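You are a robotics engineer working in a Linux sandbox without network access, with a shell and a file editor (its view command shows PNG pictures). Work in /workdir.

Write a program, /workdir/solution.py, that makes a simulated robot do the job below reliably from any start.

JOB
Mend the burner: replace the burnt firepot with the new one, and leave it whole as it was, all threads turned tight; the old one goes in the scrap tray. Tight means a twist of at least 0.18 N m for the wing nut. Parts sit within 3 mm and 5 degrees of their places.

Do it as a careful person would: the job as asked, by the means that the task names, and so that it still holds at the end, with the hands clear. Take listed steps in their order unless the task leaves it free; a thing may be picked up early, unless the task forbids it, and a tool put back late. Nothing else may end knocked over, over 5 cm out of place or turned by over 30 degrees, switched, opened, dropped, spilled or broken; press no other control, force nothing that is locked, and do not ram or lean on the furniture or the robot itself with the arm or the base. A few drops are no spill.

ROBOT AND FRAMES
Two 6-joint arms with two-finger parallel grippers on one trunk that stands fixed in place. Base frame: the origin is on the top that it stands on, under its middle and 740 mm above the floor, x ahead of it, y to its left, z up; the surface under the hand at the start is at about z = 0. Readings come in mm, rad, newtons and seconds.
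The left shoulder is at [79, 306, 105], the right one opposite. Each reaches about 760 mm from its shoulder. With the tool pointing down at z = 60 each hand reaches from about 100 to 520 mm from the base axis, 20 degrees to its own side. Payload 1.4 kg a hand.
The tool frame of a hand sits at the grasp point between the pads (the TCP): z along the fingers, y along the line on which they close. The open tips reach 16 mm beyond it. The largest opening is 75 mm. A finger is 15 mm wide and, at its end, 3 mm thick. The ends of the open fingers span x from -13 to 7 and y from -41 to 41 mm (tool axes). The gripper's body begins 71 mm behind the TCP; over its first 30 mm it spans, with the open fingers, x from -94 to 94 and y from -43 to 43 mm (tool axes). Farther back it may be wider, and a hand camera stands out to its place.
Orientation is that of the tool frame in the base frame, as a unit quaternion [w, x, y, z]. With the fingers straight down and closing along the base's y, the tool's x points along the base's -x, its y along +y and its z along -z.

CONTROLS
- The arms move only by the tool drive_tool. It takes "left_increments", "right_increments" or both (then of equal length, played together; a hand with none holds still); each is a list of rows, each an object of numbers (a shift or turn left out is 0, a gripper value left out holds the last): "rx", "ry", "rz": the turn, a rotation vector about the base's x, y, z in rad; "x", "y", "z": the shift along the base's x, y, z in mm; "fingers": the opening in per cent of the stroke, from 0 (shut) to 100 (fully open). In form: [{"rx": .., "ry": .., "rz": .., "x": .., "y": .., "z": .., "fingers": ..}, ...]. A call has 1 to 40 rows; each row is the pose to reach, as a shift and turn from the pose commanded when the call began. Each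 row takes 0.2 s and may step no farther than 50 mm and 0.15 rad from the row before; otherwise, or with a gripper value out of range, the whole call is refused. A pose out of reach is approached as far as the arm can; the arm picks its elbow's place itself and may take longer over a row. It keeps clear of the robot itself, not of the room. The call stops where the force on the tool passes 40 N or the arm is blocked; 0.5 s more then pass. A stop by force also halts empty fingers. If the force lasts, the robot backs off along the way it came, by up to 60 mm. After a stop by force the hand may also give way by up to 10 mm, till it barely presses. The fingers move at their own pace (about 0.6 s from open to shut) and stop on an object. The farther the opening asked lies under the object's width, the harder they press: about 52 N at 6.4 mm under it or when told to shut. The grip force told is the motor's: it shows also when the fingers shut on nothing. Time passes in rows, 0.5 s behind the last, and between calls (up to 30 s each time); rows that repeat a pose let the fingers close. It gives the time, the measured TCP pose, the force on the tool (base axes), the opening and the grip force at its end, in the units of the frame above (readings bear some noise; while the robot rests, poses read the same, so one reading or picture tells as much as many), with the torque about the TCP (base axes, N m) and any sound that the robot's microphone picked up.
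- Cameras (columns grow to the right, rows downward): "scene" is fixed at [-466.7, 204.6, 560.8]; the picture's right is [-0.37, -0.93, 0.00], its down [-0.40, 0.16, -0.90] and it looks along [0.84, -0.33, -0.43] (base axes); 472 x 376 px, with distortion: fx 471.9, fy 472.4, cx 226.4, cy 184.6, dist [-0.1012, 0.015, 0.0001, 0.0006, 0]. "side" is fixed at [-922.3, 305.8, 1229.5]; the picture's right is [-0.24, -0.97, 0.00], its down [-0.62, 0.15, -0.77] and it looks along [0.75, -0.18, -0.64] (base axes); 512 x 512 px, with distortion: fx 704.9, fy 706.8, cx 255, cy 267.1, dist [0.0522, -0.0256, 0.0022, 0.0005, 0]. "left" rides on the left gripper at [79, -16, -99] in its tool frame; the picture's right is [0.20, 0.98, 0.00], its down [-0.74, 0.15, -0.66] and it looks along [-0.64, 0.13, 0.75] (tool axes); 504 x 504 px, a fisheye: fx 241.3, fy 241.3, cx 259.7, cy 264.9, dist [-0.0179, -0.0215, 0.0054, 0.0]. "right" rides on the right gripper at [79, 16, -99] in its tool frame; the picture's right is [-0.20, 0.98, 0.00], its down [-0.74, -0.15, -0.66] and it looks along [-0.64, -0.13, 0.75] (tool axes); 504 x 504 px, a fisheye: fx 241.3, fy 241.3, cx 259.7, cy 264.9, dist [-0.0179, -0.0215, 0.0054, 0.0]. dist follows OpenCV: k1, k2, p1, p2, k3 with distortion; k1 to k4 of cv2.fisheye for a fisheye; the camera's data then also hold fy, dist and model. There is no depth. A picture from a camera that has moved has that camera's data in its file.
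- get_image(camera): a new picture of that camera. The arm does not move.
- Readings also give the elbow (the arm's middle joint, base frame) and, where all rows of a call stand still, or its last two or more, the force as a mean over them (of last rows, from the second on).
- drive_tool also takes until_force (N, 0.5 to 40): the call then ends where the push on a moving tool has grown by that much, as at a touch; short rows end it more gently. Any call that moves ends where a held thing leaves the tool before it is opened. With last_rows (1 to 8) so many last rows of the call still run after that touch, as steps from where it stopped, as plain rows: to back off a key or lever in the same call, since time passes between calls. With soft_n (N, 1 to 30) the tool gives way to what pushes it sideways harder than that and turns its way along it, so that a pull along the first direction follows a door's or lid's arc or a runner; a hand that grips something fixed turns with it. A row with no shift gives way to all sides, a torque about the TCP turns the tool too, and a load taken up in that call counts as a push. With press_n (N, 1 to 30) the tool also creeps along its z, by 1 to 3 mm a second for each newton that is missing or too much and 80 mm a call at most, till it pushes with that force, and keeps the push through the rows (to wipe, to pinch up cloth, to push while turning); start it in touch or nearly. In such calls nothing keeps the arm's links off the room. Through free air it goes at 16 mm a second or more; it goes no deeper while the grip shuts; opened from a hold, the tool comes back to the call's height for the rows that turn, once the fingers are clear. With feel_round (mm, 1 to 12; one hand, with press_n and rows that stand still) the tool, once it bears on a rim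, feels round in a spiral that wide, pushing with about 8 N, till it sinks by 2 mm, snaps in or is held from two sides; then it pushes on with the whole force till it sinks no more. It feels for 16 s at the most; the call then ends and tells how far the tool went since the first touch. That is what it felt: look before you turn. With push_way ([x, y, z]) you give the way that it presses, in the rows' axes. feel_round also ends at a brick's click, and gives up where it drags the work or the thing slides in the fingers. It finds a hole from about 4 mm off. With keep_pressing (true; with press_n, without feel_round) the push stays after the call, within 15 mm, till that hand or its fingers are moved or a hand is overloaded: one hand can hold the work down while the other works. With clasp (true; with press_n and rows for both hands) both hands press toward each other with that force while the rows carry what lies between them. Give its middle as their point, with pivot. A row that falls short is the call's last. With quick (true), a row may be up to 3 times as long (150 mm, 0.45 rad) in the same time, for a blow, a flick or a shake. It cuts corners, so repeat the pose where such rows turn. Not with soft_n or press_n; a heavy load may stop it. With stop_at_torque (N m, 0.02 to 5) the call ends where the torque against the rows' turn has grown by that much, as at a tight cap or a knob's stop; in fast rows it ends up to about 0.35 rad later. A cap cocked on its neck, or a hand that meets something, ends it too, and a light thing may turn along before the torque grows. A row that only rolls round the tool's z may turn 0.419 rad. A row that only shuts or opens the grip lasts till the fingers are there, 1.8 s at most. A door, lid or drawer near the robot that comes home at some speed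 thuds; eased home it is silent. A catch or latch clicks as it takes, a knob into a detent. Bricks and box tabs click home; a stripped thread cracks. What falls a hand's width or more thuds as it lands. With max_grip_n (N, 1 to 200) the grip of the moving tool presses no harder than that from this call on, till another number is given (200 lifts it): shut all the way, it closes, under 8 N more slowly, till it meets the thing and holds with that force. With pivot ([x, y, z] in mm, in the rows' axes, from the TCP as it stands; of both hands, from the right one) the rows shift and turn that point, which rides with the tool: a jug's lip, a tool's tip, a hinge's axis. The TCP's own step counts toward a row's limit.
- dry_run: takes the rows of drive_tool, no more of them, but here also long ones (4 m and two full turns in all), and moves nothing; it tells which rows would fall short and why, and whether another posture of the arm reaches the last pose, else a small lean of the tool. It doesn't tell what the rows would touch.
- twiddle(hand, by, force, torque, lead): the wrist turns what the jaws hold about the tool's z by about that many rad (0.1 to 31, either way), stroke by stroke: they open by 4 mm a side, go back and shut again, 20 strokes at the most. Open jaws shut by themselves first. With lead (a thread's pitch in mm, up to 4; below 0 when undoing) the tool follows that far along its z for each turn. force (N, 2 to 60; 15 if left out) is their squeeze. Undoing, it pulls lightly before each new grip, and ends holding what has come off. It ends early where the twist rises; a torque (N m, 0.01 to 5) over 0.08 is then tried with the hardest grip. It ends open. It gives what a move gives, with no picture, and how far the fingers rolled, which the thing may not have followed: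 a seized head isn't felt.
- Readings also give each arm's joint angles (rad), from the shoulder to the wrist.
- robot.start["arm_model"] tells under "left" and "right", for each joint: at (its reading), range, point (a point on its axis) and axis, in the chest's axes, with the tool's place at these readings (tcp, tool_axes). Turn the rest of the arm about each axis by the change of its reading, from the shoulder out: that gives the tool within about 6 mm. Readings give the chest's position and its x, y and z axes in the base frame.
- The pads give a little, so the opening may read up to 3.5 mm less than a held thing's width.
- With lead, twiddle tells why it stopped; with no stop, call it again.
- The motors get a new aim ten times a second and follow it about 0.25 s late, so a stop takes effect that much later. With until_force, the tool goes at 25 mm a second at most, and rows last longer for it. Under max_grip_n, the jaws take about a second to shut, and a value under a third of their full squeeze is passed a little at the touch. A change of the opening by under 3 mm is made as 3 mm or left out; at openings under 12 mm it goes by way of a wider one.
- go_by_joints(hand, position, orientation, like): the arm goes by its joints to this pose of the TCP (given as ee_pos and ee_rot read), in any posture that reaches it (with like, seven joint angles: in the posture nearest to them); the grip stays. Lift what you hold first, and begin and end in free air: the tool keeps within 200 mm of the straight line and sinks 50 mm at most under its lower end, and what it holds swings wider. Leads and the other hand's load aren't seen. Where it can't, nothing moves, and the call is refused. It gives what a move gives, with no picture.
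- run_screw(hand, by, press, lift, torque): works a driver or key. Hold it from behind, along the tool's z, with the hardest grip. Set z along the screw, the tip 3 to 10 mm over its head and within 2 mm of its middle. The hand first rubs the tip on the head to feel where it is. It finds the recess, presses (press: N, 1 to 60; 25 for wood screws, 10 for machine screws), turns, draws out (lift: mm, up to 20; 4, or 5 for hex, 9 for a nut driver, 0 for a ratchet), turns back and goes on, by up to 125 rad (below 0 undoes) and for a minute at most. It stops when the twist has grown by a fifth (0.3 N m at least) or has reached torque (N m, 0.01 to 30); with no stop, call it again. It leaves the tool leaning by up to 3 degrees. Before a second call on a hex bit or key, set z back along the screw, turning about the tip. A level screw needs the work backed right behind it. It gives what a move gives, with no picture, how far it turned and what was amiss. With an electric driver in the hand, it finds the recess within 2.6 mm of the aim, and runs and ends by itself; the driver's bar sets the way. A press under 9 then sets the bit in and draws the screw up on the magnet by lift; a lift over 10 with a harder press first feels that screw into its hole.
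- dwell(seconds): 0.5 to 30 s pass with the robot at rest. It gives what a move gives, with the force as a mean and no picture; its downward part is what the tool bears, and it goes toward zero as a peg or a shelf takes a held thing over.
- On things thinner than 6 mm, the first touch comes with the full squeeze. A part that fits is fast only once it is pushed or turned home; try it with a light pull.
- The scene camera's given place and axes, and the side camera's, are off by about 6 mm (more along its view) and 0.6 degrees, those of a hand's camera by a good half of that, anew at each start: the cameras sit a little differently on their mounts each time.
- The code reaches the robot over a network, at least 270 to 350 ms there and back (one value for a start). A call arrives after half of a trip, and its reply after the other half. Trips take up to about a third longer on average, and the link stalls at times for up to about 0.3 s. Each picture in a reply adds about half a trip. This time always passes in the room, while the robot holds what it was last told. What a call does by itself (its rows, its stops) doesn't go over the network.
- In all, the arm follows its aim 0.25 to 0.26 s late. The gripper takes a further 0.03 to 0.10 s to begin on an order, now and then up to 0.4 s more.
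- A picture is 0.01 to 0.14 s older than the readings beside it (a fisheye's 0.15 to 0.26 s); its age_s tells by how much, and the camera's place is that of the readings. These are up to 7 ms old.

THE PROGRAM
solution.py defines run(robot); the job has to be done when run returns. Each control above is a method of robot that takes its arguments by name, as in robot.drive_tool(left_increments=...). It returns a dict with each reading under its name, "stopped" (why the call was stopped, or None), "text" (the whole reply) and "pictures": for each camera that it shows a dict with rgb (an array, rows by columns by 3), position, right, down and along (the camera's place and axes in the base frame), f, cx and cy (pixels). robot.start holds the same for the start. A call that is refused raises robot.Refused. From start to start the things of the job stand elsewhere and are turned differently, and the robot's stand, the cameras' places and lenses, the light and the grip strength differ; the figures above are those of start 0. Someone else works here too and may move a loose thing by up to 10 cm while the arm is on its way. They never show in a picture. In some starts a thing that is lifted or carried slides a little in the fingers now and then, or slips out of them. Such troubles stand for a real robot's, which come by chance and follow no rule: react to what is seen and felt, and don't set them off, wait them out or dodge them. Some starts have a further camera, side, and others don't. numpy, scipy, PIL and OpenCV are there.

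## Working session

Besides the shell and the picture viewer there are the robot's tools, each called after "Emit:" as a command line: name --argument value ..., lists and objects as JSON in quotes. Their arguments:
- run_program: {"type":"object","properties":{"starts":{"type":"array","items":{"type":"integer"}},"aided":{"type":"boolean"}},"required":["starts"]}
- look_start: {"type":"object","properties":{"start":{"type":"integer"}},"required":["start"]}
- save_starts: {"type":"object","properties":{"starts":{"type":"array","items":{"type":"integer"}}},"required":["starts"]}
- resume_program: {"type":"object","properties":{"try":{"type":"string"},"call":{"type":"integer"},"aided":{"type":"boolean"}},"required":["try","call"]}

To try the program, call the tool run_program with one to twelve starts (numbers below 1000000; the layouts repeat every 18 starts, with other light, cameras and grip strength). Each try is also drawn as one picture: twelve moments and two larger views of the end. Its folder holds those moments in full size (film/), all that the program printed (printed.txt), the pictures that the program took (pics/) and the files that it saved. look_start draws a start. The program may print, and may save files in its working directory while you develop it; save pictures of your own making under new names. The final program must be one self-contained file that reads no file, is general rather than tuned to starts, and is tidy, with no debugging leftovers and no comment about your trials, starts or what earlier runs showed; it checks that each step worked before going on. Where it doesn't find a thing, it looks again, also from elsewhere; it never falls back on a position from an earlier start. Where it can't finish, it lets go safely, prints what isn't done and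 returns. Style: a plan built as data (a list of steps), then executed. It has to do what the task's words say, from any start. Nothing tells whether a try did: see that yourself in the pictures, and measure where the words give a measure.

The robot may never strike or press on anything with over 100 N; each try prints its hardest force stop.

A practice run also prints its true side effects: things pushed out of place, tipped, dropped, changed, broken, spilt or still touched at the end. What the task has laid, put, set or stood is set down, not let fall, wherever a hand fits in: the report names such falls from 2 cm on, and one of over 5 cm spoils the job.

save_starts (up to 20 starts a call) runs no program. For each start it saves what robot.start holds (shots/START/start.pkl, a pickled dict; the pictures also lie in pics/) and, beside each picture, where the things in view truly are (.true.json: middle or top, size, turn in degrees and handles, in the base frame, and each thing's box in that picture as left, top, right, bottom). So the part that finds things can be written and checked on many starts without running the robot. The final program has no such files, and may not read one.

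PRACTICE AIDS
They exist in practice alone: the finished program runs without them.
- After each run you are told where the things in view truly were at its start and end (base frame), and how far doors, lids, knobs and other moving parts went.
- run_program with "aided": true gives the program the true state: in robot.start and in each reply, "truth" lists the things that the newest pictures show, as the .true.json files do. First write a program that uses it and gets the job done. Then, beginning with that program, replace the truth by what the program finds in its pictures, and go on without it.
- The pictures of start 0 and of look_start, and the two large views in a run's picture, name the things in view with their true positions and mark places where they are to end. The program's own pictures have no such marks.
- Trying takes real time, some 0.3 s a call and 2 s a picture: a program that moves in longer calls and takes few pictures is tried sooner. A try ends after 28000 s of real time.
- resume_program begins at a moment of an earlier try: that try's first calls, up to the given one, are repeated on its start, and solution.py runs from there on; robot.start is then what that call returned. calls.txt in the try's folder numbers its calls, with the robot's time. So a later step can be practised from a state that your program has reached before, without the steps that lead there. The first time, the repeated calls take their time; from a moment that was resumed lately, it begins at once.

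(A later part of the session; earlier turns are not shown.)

```bash
cd /workdir && ls && wc -l src/* && cat build.sh && cat src/a_geom.py src/b_fit.py
```

```text
build.sh
dev.py
fake.py
old
pics
replay.py
runs
shots
show_truth.py
solution.py
src
start0
true7.pkl
true8.pkl
u1.py
u7.py
w1.py
w5.py
   253 src/a_geom.py
   136 src/b_fit.py
    81 src/c_arm.py
    89 src/d_models.py
   249 src/e_hand.py
   243 src/f_room.py
   352 src/g_sight.py
   502 src/h_job.py
    45 src/i_plan.py
    22 src/rec.py
    75 src/z_dev.py
  2047 total
#!/bin/bash
# usage: build.sh final | build.sh dev [run n] | build.sh to FILE
cd /workdir
core() { first=1; for f in src/[a-i]_*.py; do [ $first ] || { echo; echo; }; first=; cat $f; done; }
if [ "$1" = final ]; then core > solution.py; exit; fi
if [ -n "$2" ]; then R="REPLAY=('/workdir/runs/$2/log.pkl',$3)"; else R="REPLAY=None"; fi
(core; cat src/rec.py; echo "$R"; cat src/z_dev.py) > solution.py
import itertools
from collections import namedtuple

import cv2
import numpy as np
from scipy import ndimage
from scipy.linalg import block_diag
from scipy.spatial import ConvexHull
from scipy.spatial.transform import Rotation

# ---------------------------------------------------------------- frames

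UP = np.array([0.0, 0.0, 1.0])
DOWN = np.diag([-1.0, 1.0, -1.0])


def turn(vector):
    return cv2.Rodrigues(np.array(vector, float))[0]


def turn_of(matrix):
    return Rotation.from_matrix(matrix[:3, :3]).as_rotvec()


def spin(angle):
    c, s = np.cos(angle), np.sin(angle)
    return np.array([[c, -s, 0], [s, c, 0], [0, 0, 1.0]])


def frame(place=(0, 0, 0), axes=None):
    out = np.eye(4)
    out[:3, 3] = place
    if axes is not None:
        out[:3, :3] = axes
    return out


def flat(x, y, yaw, z=0.0):
    return frame((x, y, z), spin(yaw))


def inv(pose):
    return frame(-pose[:3, :3].T @ pose[:3, 3], pose[:3, :3].T)


def raised(pose, height):
    return frame((0, 0, height)) @ pose


def withdrawn(tool, distance):
    """A tool's pose drawn back, as nearly upward as the planes of its fingers allow."""
    across = tool[:3, 1]
    return frame(distance * unit(UP - across * across[2])) @ tool


def carry(pose, points):
    return np.asarray(points, float) @ pose[:3, :3].T + pose[:3, 3]


def yaw_of(pose):
    return np.arctan2(pose[1, 0], pose[0, 0])


def wrap(angle, period=2 * np.pi):
    return (angle + period / 2) % period - period / 2


def first(items):
    return items[0]


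def norm(vector):
    return float(np.linalg.norm(vector))


def unit(vectors):
    vectors = np.asarray(vectors, float)
    return vectors / np.maximum(np.linalg.norm(vectors, axis=-1, keepdims=True), 1e-9)


def nudged(pose, step):
    """The pose shifted by step[:3] and turned by step[3:], both in its own axes."""
    return pose @ frame(step[:3], turn(step[3:]))


def apart(pose, other):
    """The step that leads from pose to other, in the axes of pose."""
    step = inv(pose) @ other
    return np.r_[step[:3, 3], turn_of(step)]


def between(pose, other, share):
    return nudged(pose, apart(pose, other) * share)


def tilt_of(pose):
    return np.arccos(np.clip(pose[2, 2], -1, 1))


# ---------------------------------------------------------------- pictures

class Picture:
    """One picture with its lens; pose is the camera's frame as the robot tells it."""

    def __init__(self, data):
        self.rgb = np.ascontiguousarray(data["rgb"], np.uint8)
        axes = np.array([data["right"], data["down"], data["along"]], float).T
        self.pose = frame(data["position"], Rotation.from_matrix(axes).as_matrix())
        self.focal = np.array([data["f"], data.get("fy", data["f"])], float)
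        self.middle = np.array([data["cx"], data["cy"]], float)
        self.dist = np.r_[np.array(data.get("dist", []), float), np.zeros(5)][:5]
        self.fisheye = data.get("model") == "fisheye"
        self.height, self.width = self.rgb.shape[:2]
        self.light = cv2.GaussianBlur((self.rgb.astype(np.float32) / 255) ** 1.4, (0, 0), 0.6)
        self.tone = 255 * np.sqrt(self.light + 0.002)

    def pixels(self, points):
        """Pixels of points given in the camera's frame."""
        x, y, z = np.moveaxis(np.asarray(points, float), -1, 0)
        k = self.dist
        if self.fisheye:
            r = np.maximum(np.hypot(x, y), 1e-9)
            a = np.minimum(np.arctan2(r, z), 2.0)
            s = a * (1 + a ** 2 * (k[0] + a ** 2 * (k[1] + a ** 2 * (k[2] + a ** 2 * k[3])))) / r
            u, v = x * s, y * s
        else:
            z = np.maximum(z, 0.6 * np.hypot(x, y) + 1e-6)
            x, y = x / z, y / z
            q = x * x + y * y
            s = 1 + q * (k[0] + q * (k[1] + q * k[4]))
            u = x * s + 2 * k[2] * x * y + k[3] * (q + 2 * x * x)
            v = y * s + 2 * k[3] * x * y + k[2] * (q + 2 * y * y)
        return np.stack([u, v], -1) * self.focal + self.middle

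    def rays(self, pixels):
        """Unit rays, in the camera's frame, through these pixels."""
        want = (np.asarray(pixels, float) - self.middle) / self.focal
        guess = want.copy()
        for _ in range(8):
            a = np.maximum(np.linalg.norm(guess, axis=-1, keepdims=True), 1e-9)
            if self.fisheye:
                ray = np.concatenate([guess / a * np.sin(a), np.cos(a)], -1)
            else:
                ray = unit(np.concatenate([guess, np.ones_like(a)], -1))
            guess += want - (self.pixels(ray) - self.middle) / self.focal
        return ray

    def inside(self, pixels, margin=3):
        u, v = np.moveaxis(pixels, -1, 0)
        ok = (u > margin) & (v > margin) & (u < self.width - 1 - margin) & (v < self.height - 1 - margin)
        if self.fisheye:
            ok &= np.linalg.norm(pixels - self.middle, axis=-1) < 1.05 * self.focal[0] - margin
        return ok


def sample(image, pixels):
    """Interpolated values of an image at an array of pixels."""
    spots = np.ascontiguousarray(pixels, np.float32).reshape(-1, 2)
    count = len(spots)
    spots = np.concatenate([spots, np.zeros((-count % 512 + 512 * (count == 0), 2), np.float32)])
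    values = cv2.remap(image, spots.reshape(-1, 512, 2), None, cv2.INTER_LINEAR, borderMode=cv2.BORDER_REPLICATE)
    return values.reshape(len(spots), -1)[:count].reshape(pixels.shape[:-1] + image.shape[2:])


# ---------------------------------------------------------------- shapes

class Shape:
    """Convex solids that hide things, and points along the edges that show in a picture."""

    def __init__(self, gap=3.0):
        self.gap = gap
        self.solids = []
        self.corners = []
        self.edges = np.zeros((0, 13))

    def edge(self, a, b, faces=None, ends=0.0):
        """An edge from a to b; with the normals of its two faces it shows only as an outline."""
        a, b = np.array(a, float), np.array(b, float)
        length = norm(b - a)
        count = max(1, int(round(length / self.gap)))
        points = a + np.outer((np.arange(count) + 0.5) / count, b - a)
        rest = np.r_[(b - a) / length, np.zeros(6) if faces is None else np.ravel(faces), length / count]
        self.edges = np.vstack([self.edges, np.c_[points, np.tile(rest, (count, 1))]])

    def loop(self, points):
        for a, b in zip(points, np.roll(points, -1, 0)):
            self.edge(a, b)

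    def solid(self, points, drawn=True, sharp=0.9):
        hull = ConvexHull(np.array(points, float))
        planes = hull.equations
        self.solids.append(planes[np.unique(np.round(planes, 4), axis=0, return_index=True)[1]])
        self.corners.append(hull.points[hull.vertices])
        for i, neighbours in enumerate(hull.neighbors if drawn else []):
            for k, j in enumerate(neighbours):
                bend = np.arccos(np.clip(planes[i, :3] @ planes[j, :3], -1, 1))
                if j > i and bend > 0.02:
                    a, b = hull.points[np.delete(hull.simplices[i], k)]
                    self.edge(a, b, None if bend > sharp else planes[[i, j], :3])
        return self

    def add(self, other, pose=np.eye(4), drawn=True):
        axes = pose[:3, :3]
        for planes, corners in zip(other.solids, other.corners):
            normals = planes[:, :3] @ axes.T
            self.solids.append(np.c_[normals, planes[:, 3] - normals @ pose[:3, 3]])
            self.corners.append(carry(pose, corners))
        if drawn:
            e = other.edges
            moved = [carry(pose, e[:, :3])] + [e[:, i:i + 3] @ axes.T for i in (3, 6, 9)] + [e[:, 12:]]
            self.edges = np.vstack([self.edges, np.hstack(moved)])
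        return self

    def hides(self, eye, points, grow=-0.15):
        """Which of the points lie in or behind the solids, grown by so many mm, as seen from the eye."""
        rays = np.asarray(points - eye, np.float32).T
        hidden = np.zeros(len(points), bool)
        for planes in self.solids:
            start = (planes[:, :3] @ eye + planes[:, 3] - grow).astype(np.float32)
            slope = planes[:, :3].astype(np.float32) @ rays + np.float32(1e-12)
            at = -start[:, None] / slope
            hidden |= np.where(slope < 0, at, 0).max(0).clip(0) < np.where(slope > 0, at, 1).min(0).clip(None, 1)
        return hidden

    def showing(self, eye):
        """The edge points that can be seen from the eye, given in the shape's frame."""
        e = self.edges
        view = e[:, :3] - eye
        e = e[(view * e[:, 6:9]).sum(1) * (view * e[:, 9:12]).sum(1) <= 0]
        return e[~self.hides(eye, e[:, :3])]


def ring(length, width, radius, z, steps=4):
    """A rectangle with round corners, about the z axis."""
    points = []
    for k, (sx, sy) in enumerate([(1, 1), (-1, 1), (-1, -1), (1, -1)]):
        for a in (k + np.linspace(0, 1, steps + 1 if radius else 1)) * np.pi / 2:
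            points.append([sx * (length / 2 - radius) + radius * np.cos(a),
                           sy * (width / 2 - radius) + radius * np.sin(a), z])
    return np.array(points)


def disc(radius, z, steps=16):
    a = np.arange(steps) * 2 * np.pi / steps
    return np.c_[radius * np.cos(a), radius * np.sin(a), np.full(steps, z)]


def block(length, width, low, high, radius=0):
    return np.vstack([ring(length, width, radius, low), ring(length, width, radius, high)])


def rod(radius, low, high, steps=16):
    return np.vstack([disc(radius, low, steps), disc(radius, high, steps)])
# ---------------------------------------------------------------- fitting shapes to pictures

def doubt(shift, tilt, about=(0, 0, 0)):
    """Covariance of a pose step: shifts in mm, and turns in degrees about a point."""
    shift = np.broadcast_to(shift, 3)
    tilt = np.radians(np.broadcast_to(tilt, 3))
    ways = [np.r_[a * s, 0, 0, 0] for a, s in zip(np.eye(3), shift)]
    ways += [np.r_[np.cross(about, a), a] * t for a, t in zip(np.eye(3), tilt)]
    return np.array(ways).T @ np.array(ways) + np.diag([1e-4] * 3 + [1e-9] * 3)


def unhidden(points, screens):
    """Which points of the camera's frame no screen hides; a screen is a shape, its pose and a margin."""
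    keep = np.ones(len(points), bool)
    for screen, place, grow in screens:
        back = inv(place)
        keep[keep] = ~screen.hides(back[:3, 3], carry(back, points[keep]), grow)
    return keep


def edges_in_view(picture, shape, pose, screens):
    """The edge points of a shape that show at this pose in the camera's frame."""
    edges = shape.showing(inv(pose)[:3, 3])
    edges = edges[picture.inside(picture.pixels(carry(pose, edges[:, :3])))]
    return edges[unhidden(carry(pose, edges[:, :3]), screens)]


def outline(picture, edges, pose):
    """The pixels of edge points, the edges' normals there, and a weight for the length that each stands for."""
    pixels = picture.pixels(carry(pose, edges[:, :3]))
    along = picture.pixels(carry(pose, edges[:, :3] + edges[:, 3:6] * edges[:, 12:])) - pixels
    return pixels, unit(along)[:, ::-1] * [1, -1], np.minimum(np.linalg.norm(along, axis=1), 6) / 4


def edge_profiles(picture, pixels, normals, offsets):
    """How sharply the colour changes along each normal, and the factor that turns this into contrast."""
    spots = pixels[:, None] + normals[:, None] * offsets[None, :, None]
    across, along = normals[:, None] * 0.6, normals[:, None, ::-1] * [0.9, -0.9]
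    ahead, behind = (sum(sample(picture.light, spots + side * across + k * along) for k in (-1, 0, 1)) / 3
                     for side in (1, -1))
    return np.linalg.norm(ahead - behind, axis=-1), 106 / np.sqrt((ahead + behind).mean(-1) / 2 + 0.002)


def edge_maps(picture):
    """For eight directions, how likely an edge across that direction is at each pixel."""
    if not hasattr(picture, "maps"):
        gx, gy = (cv2.Sobel(picture.tone, cv2.CV_32F, i, 1 - i, scale=0.125) for i in (1, 0))
        whole = np.sqrt((gx ** 2 + gy ** 2).sum(-1)) + 1e-3
        picture.maps = []
        for a in np.arange(8) * np.pi / 8:
            part = np.linalg.norm(gx * np.cos(a) + gy * np.sin(a), axis=-1)
            likely = (part / whole) ** 6 * part ** 2 / (part ** 2 + 60)
            picture.maps.append(cv2.GaussianBlur(likely.astype(np.float32), (0, 0), 1.2))
    return picture.maps


def best_shifts(picture, pixels, normals, weights, reach, count):
    """The shifts of an outline, in pixels, at which it lies best on the picture's edges, each with its merit."""
    maps = [np.pad(m, reach) for m in edge_maps(picture)]
    total = np.zeros((2 * reach + 1,) * 2, np.float32)
    ways = np.round(np.arctan2(normals[:, 1], normals[:, 0]) * 8 / np.pi).astype(int) % 8
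    for (u, v), way, weight in zip(np.round(pixels).astype(int), ways, weights):
        total += weight * maps[way][v:v + 2 * reach + 1, u:u + 2 * reach + 1]
    rows, columns = np.nonzero(total == cv2.dilate(total, np.ones((5, 5))))
    order = np.argsort(-total[rows, columns])[:count]
    return zip(np.c_[columns[order], rows[order]] - reach, total[rows, columns][order] - 0.12 * weights.sum())


def slopes(picture, pose, points):
    """Change of the points' pixels with a step of the pose."""
    base = picture.pixels(carry(pose, points))
    sizes = [0.05] * 3 + [0.0005] * 3
    return np.stack([(picture.pixels(carry(nudged(pose, s * w), points)) - base) / s
                     for s, w in zip(sizes, np.eye(6))], -1)


def nearest_edges(picture, pixels, normals, spread):
    """Offset of the likeliest edge along each normal, and the trust in it."""
    offsets = np.arange(-2.5 * spread - 1, 2.5 * spread + 1.01, 0.5)
    p, gain = edge_profiles(picture, pixels, normals, offsets)
    left, mid, right = p[:, :-2], p[:, 1:-1], p[:, 2:]
    at = offsets[1:-1] + 0.25 * (left - right) / np.minimum(left - 2 * mid + right, -1e-9)
    peak = (mid >= left) & (mid > right)
    power = (mid * gain[:, 1:-1]) ** 2
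    likely = np.where(peak, power / (power + 50) * np.exp(-0.5 * (np.where(peak, at, 0) / spread) ** 2), 0)
    total = likely.sum(1)
    return (likely * np.where(peak, at, 0)).sum(1) / (total + 1e-9), likely.max(1)


class Fit:
    """A shape's pose in the camera's frame, with the share and number of its edge points that match."""

    def __init__(self, pose, share=0.0, count=0.0, cost=0.0, cover=None):
        self.pose, self.share, self.count, self.cost, self.cover = pose, share, count, cost, cover
        self.colour = 1.0
        self.merit = count - 0.25 * count / max(share, 0.01) - 0.5 * cost


def settle(picture, shape, pose, guess, cover, screens=()):
    """Draw a shape's edges on to the nearest ones in the picture; guess and cover are the prior."""
    stiff = np.linalg.inv(cover)
    for spreads in ((3, 2, 2, 1.4), (1.4, 1, 1, 0.7, 0.7)):
        edges = edges_in_view(picture, shape, pose, screens)
        if len(edges) < 8:
            return Fit(pose)
        for spread in spreads:
            pixels, normals, weights = outline(picture, edges, pose)
            offsets, trust = nearest_edges(picture, pixels, normals, spread)
            rows = np.einsum("ni,nij->nj", normals, slopes(picture, pose, edges[:, :3]))
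            heft = weights * trust / (trust + 0.15) / spread ** 2
            known = rows.T @ (rows * heft[:, None]) + stiff
            pose = nudged(pose, np.linalg.solve(known, rows.T @ (heft * offsets) - stiff @ apart(guess, pose)))
    pixels, normals, weights = outline(picture, edges, pose)
    count = weights @ nearest_edges(picture, pixels, normals, 0.8)[1]
    off = apart(guess, pose)
    return Fit(pose, count / weights.sum(), count, off @ stiff @ off, np.linalg.inv(known))


def likely_fits(picture, shape, guesses, cover, screens, reach, tries):
    """Fits of a shape whose picture may lie up to reach pixels from where one of the guesses puts it."""
    starts = []
    for guess in guesses:
        edges = edges_in_view(picture, shape, guess, screens)
        if len(edges) < 8:
            continue
        rows = slopes(picture, guess, edges[:, :3]).reshape(-1, 6) * 2 / np.sqrt(len(edges))
        gain = np.linalg.solve(rows.T @ rows + np.linalg.inv(cover), rows.T * 2 / np.sqrt(len(edges)))
        for shift, merit in best_shifts(picture, *outline(picture, edges, guess), reach, 2):
            starts.append((merit, nudged(guess, gain @ np.tile(shift, len(edges))), guess))
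    starts.sort(key=lambda start: -start[0])
    return [settle(picture, shape, pose, guess, cover, screens) for _, pose, guess in starts[:tries]]


def locate(picture, shape, guesses, cover, screens=(), reach=12, tries=3):
    fits = likely_fits(picture, shape, guesses, cover, screens, reach, tries)
    return max(fits, key=lambda fit: fit.merit, default=Fit(np.eye(4)))
```

```bash
cd /workdir && cat src/c_arm.py src/d_models.py src/e_hand.py
```

```text
# ---------------------------------------------------------------- the arms' geometry

JOINT_AXES = (2, 1, 1, 1, 0, 2)
JOINT_STEPS = np.array([[0, 0, 0], [20, 0, 0], [0, 0, 264], [245, 0, 60], [0, 0, -74], [0, 0, 0.0]])
TCP_STEP = np.array([-44, 0, -166.3])
JOINT_ZEROS = np.array([0, 0, 1, 1, 1, 0]) * np.pi / 2

# Balls that cover the arm, as link, x, y, z and radius; link 6 is the tool.
ARM_BALLS = np.array(
    [[1, 0, 0, z, 43] for z in (30, 90, 150, 210, 264)] + [[2, x, 0, 58, 43] for x in (20, 75, 130, 190, 245)]
    + [[3, 0, 0, -60, 46], [3, 45, 0, -74, 42], [3, 70, 0, -74, 42]]
    + [[6, -44, 0, -135, 40], [6, -44, 0, -98, 40], [6, 10, 0, -122, 14], [6, 45, 0, -113, 14], [6, 79, 0, -104, 24]]
    + [[6, x, y, -76, 21] for x in (-78, -44, -10) for y in (-32, 0, 32)], float)

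# Points on a finger, from the corners of its tip, knee and root, and balls over the rest; y counts from its pad.
FINGER_CORNERS = np.array([[[7.3, 0, 16], [7.3, 3, 16], [-3.6, 0, 16], [-3.6, 3, 16]],
                           [[7.7, 0, -13], [7.8, 7.6, -13], [-28, 0, -13], [-24, 7, -13]],
                           [[8, 0, -43], [8, 20, -43], [-55, 0, -43], [-48, 19, -43]]])
FINGER_POINTS = np.vstack([*np.linspace(*FINGER_CORNERS[:2], 4), *np.linspace(*FINGER_CORNERS[1:], 3)[1:]])
FINGER_BALLS = np.vstack([np.c_[FINGER_POINTS, np.zeros(len(FINGER_POINTS))],
                          [[-52, 12, -62, 16], [-28, 12, -60, 16], [-5, 14, -62, 16]]])


def finger_balls(opening):
    one = FINGER_BALLS + [0, opening / 2, 0, 0]
    return np.vstack([one, one * [1, -1, 1, 1]])


class Linkage:
    """One arm's kinematics; its six angles turn about the base's z, y, y, y, x and z when all are zero."""

    def __init__(self, start, side):
        model = start["arm_model"][side]
        self.foot = frame(start["chest position"], np.array(start["chest axes"], float).T) @ frame(
            np.r_[model["point"][0][:2], 0])
        mirror = np.sign(model["axis"][0][2])
        self.signs = np.array([mirror, 1, 1, 1, -mirror, -mirror])
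        self.low, self.high = np.sort([self.angles(ends) for ends in np.array(model["range"]).T], 0)

    def angles(self, readings):
        return (np.delete(np.array(readings, float), 2) - JOINT_ZEROS) * self.signs

    def links(self, angles):
        """The frame of each joint, then the tool's, for one posture or an array of them."""
        out = [self.foot]
        for step, axis, angle in zip(JOINT_STEPS, JOINT_AXES, np.moveaxis(angles, -1, 0)):
            i, j = (axis + 1) % 3, (axis + 2) % 3
            link = np.tile(frame(step), np.shape(angle) + (1, 1))
            link[..., i, i] = link[..., j, j] = np.cos(angle)
            link[..., j, i], link[..., i, j] = np.sin(angle), -np.sin(angle)
            out.append(out[-1] @ link)
        return np.stack(out[1:] + [out[-1] @ frame(TCP_STEP, DOWN)], -3)

    def tool(self, angles):
        return self.links(angles)[..., 6, :, :]

    def solve(self, pose):
        """The angles for a tool pose, elbow up, and how far (rad) the elbow is from its full stretch."""
        local = inv(self.foot) @ pose
        axes = local[:3, :3] @ DOWN
        wrist = local[:3, 3] - axes @ TCP_STEP
        swing = np.arctan2(wrist[1], wrist[0])
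        rest = spin(-swing) @ axes
        pitch = np.arctan2(rest[0, 2], rest[2, 2])
        out = np.hypot(wrist[0], wrist[1]) - JOINT_STEPS[1, 0] - JOINT_STEPS[4, 2] * np.sin(pitch)
        up = wrist[2] - JOINT_STEPS[4, 2] * np.cos(pitch)
        upper, lower, span = norm(JOINT_STEPS[2]), norm(JOINT_STEPS[3]), np.hypot(out, up)
        bend = np.arccos(np.clip((span ** 2 - upper ** 2 - lower ** 2) / (2 * upper * lower), -1, 1))
        shoulder = np.arctan2(out, up) - np.arctan2(lower * np.sin(bend), upper + lower * np.cos(bend))
        elbow = bend - np.arctan2(JOINT_STEPS[3, 0], JOINT_STEPS[3, 2])
        angles = np.array([swing, shoulder, elbow, pitch - shoulder - elbow,
                           -np.arcsin(np.clip(rest[1, 2], -1, 1)), np.arctan2(rest[1, 0], rest[1, 1])])
        return angles, (upper + lower - 12 - span) / 100

    def room(self, angles):
        return np.minimum(angles - self.low, self.high - angles).min(-1)

    def balls(self, angles, balls):
        """The middles of these balls at one posture or an array of them."""
        links = self.links(angles)[..., balls[:, 0].astype(int), :3, :]
        return np.einsum("...nij,nj->...ni", links[..., :3], balls[:, 1:4]) + links[..., 3]
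# ---------------------------------------------------------------- the things of the job (mm)

BASE_TOP, POT_SEAT, BAR_SEAT, NUT_SEAT, STUD_TOP, STUD_X = 50.0, 22.0, 82.0, 87.0, 95.0, 68.0
POT_HEIGHT, TRAY_FLOOR, PAD, PITCH = 60.0, 4.0, 10.0, 1.0
LEAFLET_FOOT, LEAFLET_CARD = (420.0, 193.0), np.array([[-96.5, 0.0], [46.0, 264.0]])


def base_shape():
    """The burner's base with its pocket, the pillars, the studs, and room for its air tube on either side."""
    shape = Shape().solid(block(180, 104, 0, POT_SEAT), drawn=False)
    shape.edges = Shape().solid(block(180, 104, 0, BASE_TOP)).edges
    shape.loop(ring(84.5, 48.4, 0, BASE_TOP + 0.2))
    for side in (-1, 1):
        x = side * STUD_X
        shape.solid(block(180, 28, 0, BASE_TOP) + [0, side * 38, 0], drawn=False)
        shape.solid(block(48, 104, 0, BASE_TOP) + [side * 66, 0, 0], drawn=False)
        shape.solid(block(36, 32, 6, 43) + [0, side * 66, 0], drawn=False)
        shape.solid(rod(7.8, BASE_TOP, BAR_SEAT, 6) + [x, 0, 0], sharp=1.3)
        shape.solid(rod(2.5, BAR_SEAT, STUD_TOP, 8) + [x, 0, 0], drawn=False)
    return shape


def pot_shape():
    shape = Shape().solid(block(90, 54, 28, POT_HEIGHT, 8)).solid(block(80, 44, 0, 28, 4))
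    shape.loop(ring(84, 48, 6, POT_HEIGHT + 0.2))
    return shape


def bar_shape():
    shape = Shape().solid(block(164, 28, 0, 5))
    shape.solid(np.vstack([ring(52, 24, 0, 5.1), ring(32, 24, 0, 20)]), sharp=0.6)
    for x in (-STUD_X, STUD_X):
        shape.loop(disc(4, 5.2, 8) + [x, 0, 0])
    return shape


def finger_shape(gap):
    """Both fingers at this opening and the gripper's body, in the tool's frame."""
    shape = Shape(2.0)
    for side in (-1, 1):
        def at(*points):
            return (np.array(points, float) + [0, gap / 2, 0]) * [1, side, 1]
        tip = [[7, 0.1, 15], [7.5, 2.8, 15], [-3.6, 0.1, 15], [-3.6, 2.8, 15]]
        knee = [[7.7, 0, -13], [7.8, 7.6, -13], [-16.3, 0.1, 0.5], [-28, 1, -13], [-24, 7, -13]]
        root = [[8, 0, -43], [7.9, 19.9, -42.6], [-43.5, 2, -29.5], [-66, 2, -56], [-60, 25, -56], [8, 27, -60],
                [8, 0, -60]]
        shape.solid(at(*tip, *knee), drawn=False)
        shape.solid(at(*knee, *root), drawn=False)
        shape.solid(at([8, 0, -58], [8, 28, -58], [-66, 0, -56], [-66, 28, -56], [-20, 0, -90], [-20, 26, -90],
                       [-66, 0, -90]), drawn=False)
        for a, b in ((tip[0], tip[1]), (tip[1], knee[1]), (knee[1], root[1])):
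            shape.edge(*at(a, b))
        for a, b in ((tip[0], tip[2]), (tip[2], knee[2]), (knee[2], root[2])):
            shape.edge(*at(a, b), faces=[[-0.7, 0, 0.7], [0, -side, 0]])
    shape.solid(block(84, 100, -200, -66) - [44, 0, 0], drawn=False)
    return shape


def nut_shape():
    shape = Shape(1.5).solid(np.vstack([disc(7.0, 0), disc(7.4, 10.8)]))
    shape.loop(disc(3.75, 10.8, 12))
    wing = [(5.5, 1), (12.2, 5.4), (18.7, 14.7), (17.3, 21.2), (14.7, 22.4), (9.7, 21.4), (5.5, 8.7)]
    for side in (-1, 1):
        shape.solid([[side * r, y, z] for r, z in wing for y in (-2.0, 2.0)], sharp=1.3)
    return shape


def tray_shape():
    shape = Shape(4.0).solid(block(124, 94, 0, TRAY_FLOOR, 8), drawn=False)
    shape.loop(ring(130, 100, 10, 22))
    shape.loop(ring(124, 94, 7, 22))
    return shape


def leaflet_shape():
    """A card that leans back over its foot and two ribs."""
    shape = Shape().solid(block(*LEAFLET_FOOT, 0, 2), drawn=False)
    shape.solid([[x, y + back, z] for x in (-210, 210) for y, z in LEAFLET_CARD for back in (0, 3)], drawn=False)
    return shape.solid([[x, y, z] for x in (-128, 128) for y, z in ((-90, 2), (80, 2), (5, 183))], drawn=False)


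def stand_shape():
    """The mast between the arms, and the arms' feet."""
    shape = Shape().solid(rod(52, 0, 125, 8), drawn=False)
    shape.solid(np.vstack([disc(26, 100, 8), disc(26, 650, 8) - [185, 0, 0]]), drawn=False)
    for y in (-300, 300):
        shape.solid(block(90, 210, 0, 6) + [60, y, 0], drawn=False)
        shape.solid(rod(48, 0, 100, 8) + [60, y, 0], drawn=False)
    return shape
# ---------------------------------------------------------------- what is known

class Trouble(Exception):
    """A step didn't go as planned."""


class Belief:
    """A Kalman filter; its users each own a part of the mean."""

    def __init__(self):
        self.mean, self.cover = np.zeros(0), np.zeros((0, 0))

    def add(self, spread):
        self.mean = np.r_[self.mean, np.zeros(len(spread))]
        self.cover = block_diag(self.cover, np.diag(np.square(spread)))
        return np.arange(len(self.mean))[-len(spread):]

    def loosen(self, part, cover):
        self.cover[np.ix_(part, part)] += cover

    def fade(self, part, keep, spread):
        """Forget a share of what is known of a part whose own spread is given."""
        self.mean[part] *= keep
        self.cover[part] *= keep
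        self.cover[:, part] *= keep
        self.loosen(part, np.diag(np.square(spread)) * (1 - keep ** 2))

    def slope(self, pose_at, part):
        """How a pose that depends on this part of the mean changes with it."""
        pose, slope = pose_at(self.mean), np.zeros((6, len(self.mean)))
        for i in part:
            slope[:, i] = apart(pose, pose_at(self.mean + 1e-4 * (np.arange(len(self.mean)) == i))) * 1e4
        return slope

    def surprise(self, slope, off, noise):
        return off @ np.linalg.solve(slope @ self.cover @ slope.T + noise, off)

    def learn(self, slope, off, noise):
        gain = self.cover @ slope.T @ np.linalg.inv(slope @ self.cover @ slope.T + noise)
        self.mean = self.mean + gain @ off
        self.cover = self.cover - gain @ slope @ self.cover
        self.cover = (self.cover + self.cover.T) / 2


# ---------------------------------------------------------------- one arm, its hand and its camera

FRICTION = np.array([0.0045, 0.0095, 0.0095, 0.005, 0.006, 0.007])
BACKLASH = np.array([0.003, 0.0008, 0.0005, 0.001, 0.0013, 0.001])
JITTER = np.array([0.6] * 3 + [0.002] * 3)
ERRORS = np.r_[np.radians([1.3, 1.1, 1.0, 1.8, 1.6, 2.5]), 1.0, 0.6, 1.2, [0.003] * 3]
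STROKE = 75.0


def paced(count):
    """Shares of a way for rows that start and end gently; none is longer than 1 / count."""
    steps = np.r_[0.4, 0.75, np.ones(max(count - 2, 0)), 0.65, 0.3] if count > 2 else np.ones(count)
    return np.cumsum(steps) / steps.sum()


class Hand:
    """Moves one arm and keeps an estimate of where its fingers truly are.

    The shared belief holds what sets the true tool apart from the read one: an offset for each joint,
    a fixed step at the tool, and a step that changes with the posture. The hand itself follows what sets
    the readings apart from the commands: each joint's friction, backlash and sag."""

    def __init__(self, robot, side, belief):
        self.robot, self.side, self.belief = robot, side, belief
        self.linkage = Linkage(robot.start, side)
        self.geared = self.linkage.angles(robot.start[side + "_joint angles"])
        self.take(robot.start)
        self.command = self.linkage.tool(self.angles)
        self.opening = self.gap
        self.load = None
        self.sag = np.zeros(6)
        self.mount = inv(self.command) @ Picture(robot.start["pictures"][side]).pose
        self.part = belief.add(np.r_[ERRORS, JITTER])
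        belief.mean[self.part[[2, 3, 6]]] = -0.01, 0.015, -0.7

    def take(self, reply):
        self.reply = reply
        self.angles = self.linkage.angles(reply[self.side + "_joint angles"])
        self.geared = np.clip(self.geared, self.angles - BACKLASH, self.angles + BACKLASH)
        self.force = np.array(reply[self.side + "_force"], float)
        self.torque = np.array(reply[self.side + "_ft_torque"], float)
        self.gap = float(reply[self.side + "_finger_gap"])

    def pose_at(self, mean, angles=None):
        errors = mean[self.part]
        angles = self.geared if angles is None else angles
        return nudged(self.linkage.tool(angles + errors[:6]), errors[6:12] + errors[12:])

    @property
    def tool(self):
        return self.pose_at(self.belief.mean)

    @property
    def burden(self):
        """Balls that cover the load, in the tool's frame."""
        return self.load.load(self.load.local) if self.load else None

    def solve(self, pose):
        """The readings at which the tool truly has this pose, and their distance from the joints' ends."""
        errors = self.belief.mean[self.part]
        angles, stretch = self.linkage.solve(pose @ inv(nudged(np.eye(4), errors[6:12] + errors[12:])))
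        angles = angles - errors[:6]
        return angles, min(self.linkage.room(angles), stretch)

    def leaning(self, pose, most=1.0, room=0.04):
        """The pose, leant outward as little as is needed to reach it."""
        about = np.cross(unit((pose[:3, 3] - self.linkage.foot[:3, 3]) * [1, 1, 0]), UP)
        for lean in np.arange(0, most + 0.01, 0.02):
            leant = frame(pose[:3, 3], turn(about * lean) @ pose[:3, :3])
            if self.solve(leant)[1] > room:
                return leant
        return pose

    def balls(self, angles, opening=None, load=None):
        """Middles and radii of the balls that cover arm, fingers and load, at one posture or an array of them."""
        at_tool = np.vstack([finger_balls(self.gap if opening is None else opening)] + ([] if load is None else [load]))
        balls = np.vstack([ARM_BALLS, np.c_[np.full(len(at_tool), 6), at_tool]])
        return self.linkage.balls(angles + self.belief.mean[self.part[:6]], balls), balls[:, 4]

    # -- moving

    def aims(self, goals):
        """Joint aims that lead past these goals by the joints' friction, and the readings expected at the end."""
        last, lead = self.angles, self.linkage.solve(self.command)[0] + self.sag - self.angles
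        lead = np.clip(lead, -1.4 * FRICTION, 1.4 * FRICTION)
        aims, geared = [], self.geared
        for goal in goals:
            moving, way = np.abs(goal - geared) > 0.0012, np.sign(goal - geared)
            lead = np.where(moving, way * FRICTION, lead * 0.5)
            geared, last = np.where(moving, goal, geared), np.where(moving, goal + way * BACKLASH, last)
            aims.append(np.clip(last + lead - self.sag, self.linkage.low + 0.004, self.linkage.high - 0.004))
        return aims, last

    def send(self, poses, opening=None, quick=False, **options):
        """Command these poses, one to a row where the step allows it; tells why the call stopped, or None."""
        rows, last = [], self.command
        for pose in poses:
            step = apart(last, pose)
            count = int(max(norm(step[:3]) / 49, norm(step[3:]) / 0.147) / (3 if quick else 1)) + 1
            rows += [between(last, pose, (k + 1) / count) for k in range(count)]
            last = pose
        if opening is not None:
            self.opening = opening
        if quick:
            options["quick"] = True
        before = self.angles
        for first in range(0, len(rows), 40):
            increments = []
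            for pose in rows[first:first + 40]:
                step = np.r_[pose[:3, 3] - self.command[:3, 3], turn_of(pose[:3, :3] @ self.command[:3, :3].T)]
                increments.append(dict(zip(("x", "y", "z", "rx", "ry", "rz"), map(float, step))))
                if opening is not None:
                    increments[-1]["fingers"] = float(np.clip(100 * opening / STROKE, 0, 100))
            self.take(self.robot.drive_tool(**{self.side + "_increments": increments}, **options))
            self.command = pose
            if self.reply["stopped"]:
                self.command = self.linkage.tool(self.angles)
                break
        moved = np.abs(self.angles - before) @ [1, 1, 1, 0.5, 0.5, 0.3]
        self.belief.fade(self.part[12:], np.exp(-np.sqrt(20 * moved)), JITTER)
        self.belief.loosen(self.part[:12], np.diag(0.001 * moved * ERRORS ** 2))
        return self.reply["stopped"]

    def drive(self, goals, opening=None, free=True, wait=0, **options):
        """Lead the readings along joint goals; in free air, learn from where they end."""
        aims, expected = self.aims(goals)
        stopped = self.send([self.command] * wait + list(self.linkage.tool(np.array(aims))), opening, **options)
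        if free and not stopped:
            off = self.angles - expected
            self.sag += np.clip(off - 0.75 * np.clip(off, -0.7 * FRICTION, 0.7 * FRICTION), -0.015, 0.015)
        return stopped

    def line(self, pose, step=30.0, origin=None):
        """Joint goals along the straight way to a pose."""
        origin = self.tool if origin is None else origin
        way = apart(origin, pose)
        count = int(max(norm(way[:3]) / step, norm(way[3:]) / 0.11)) + 1
        return [self.solve(between(origin, pose, share))[0] for share in paced(count)]

    def arc(self, origin, goal, step=42.0, swing=0.25):
        """Joint goals along the even turn of all joints from one posture to another."""
        poses = self.linkage.tool(np.linspace(origin, goal, 9))
        steps = np.array([apart(a, b) for a, b in zip(poses, poses[1:])]) * 8
        count = max(np.linalg.norm(steps[:, :3], axis=1).max() / step, np.linalg.norm(steps[:, 3:], axis=1).max() / swing)
        return [origin + (goal - origin) * share for share in paced(int(count) + 1)]

    def miss(self, pose):
        """How far the tool is from a pose, in mm; its height counts less than its place and turn."""
        tool = self.tool
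        return norm(np.r_[(pose[:3, 3] - tool[:3, 3]) * [1, 1, 0.5], 45 * apart(tool, pose)[3:]])

    def go(self, goals, opening=None, **options):
        if self.drive(goals, opening, **options):
            raise Trouble("the %s arm was %s" % (self.side, self.reply["stopped"]))

    def reach(self, pose, within=1.2, step=20.0, tries=4, free=True):
        """Go straight to a pose, and trim till the tool is within so many mm of it."""
        for _ in range(tries):
            if self.miss(pose) < within:
                break
            self.go(self.line(pose, step), free=free)

    def rise(self, height, step=15.0, free=True):
        self.go(self.line(self.leaning(raised(self.tool, height), room=0.02), step), free=free)

    def lower(self, pose, heights):
        """Aim at these heights over a pose, till the tool bears on something; gives the height it is at."""
        for height in heights:
            stopped = self.drive(self.line(raised(pose, height), 5), free=False)
            if stopped or self.tool[2, 3] - pose[2, 3] > height + 5:
                break
        return self.tool[2, 3] - pose[2, 3]

    def grip(self, opening):
        self.send([self.command] * 2, opening)

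    def let_go(self, opening):
        """Stop pushing, then open."""
        self.drive([self.geared] * 2, free=False)
        self.grip(opening)
        self.load = None

    def holds(self, thing):
        return abs(self.gap - thing.grip.width) < 2.5

    # -- looking

    def frame_picture(self, data):
        """A picture of this hand's camera, tied to the posture and the opening at which it was taken."""
        picture, angles = Picture(data), self.geared
        picture.part = self.part
        picture.pose_at = lambda mean: self.pose_at(mean, angles) @ self.mount
        picture.fingers = finger_shape(self.gap)
        picture.hand = self
        return picture

    def look(self):
        return self.frame_picture(self.robot.get_image(camera=self.side)["pictures"][self.side])

    def find_mount(self, picture):
        """Set the camera's place on the hand from the fingers in its picture."""
        fit = locate(picture, picture.fingers, [inv(self.mount)], doubt(3.5, 0.2, self.mount[:3, 3]), reach=18)
        if fit.share > 0.6:
            self.mount = inv(fit.pose)
        return fit.share
```

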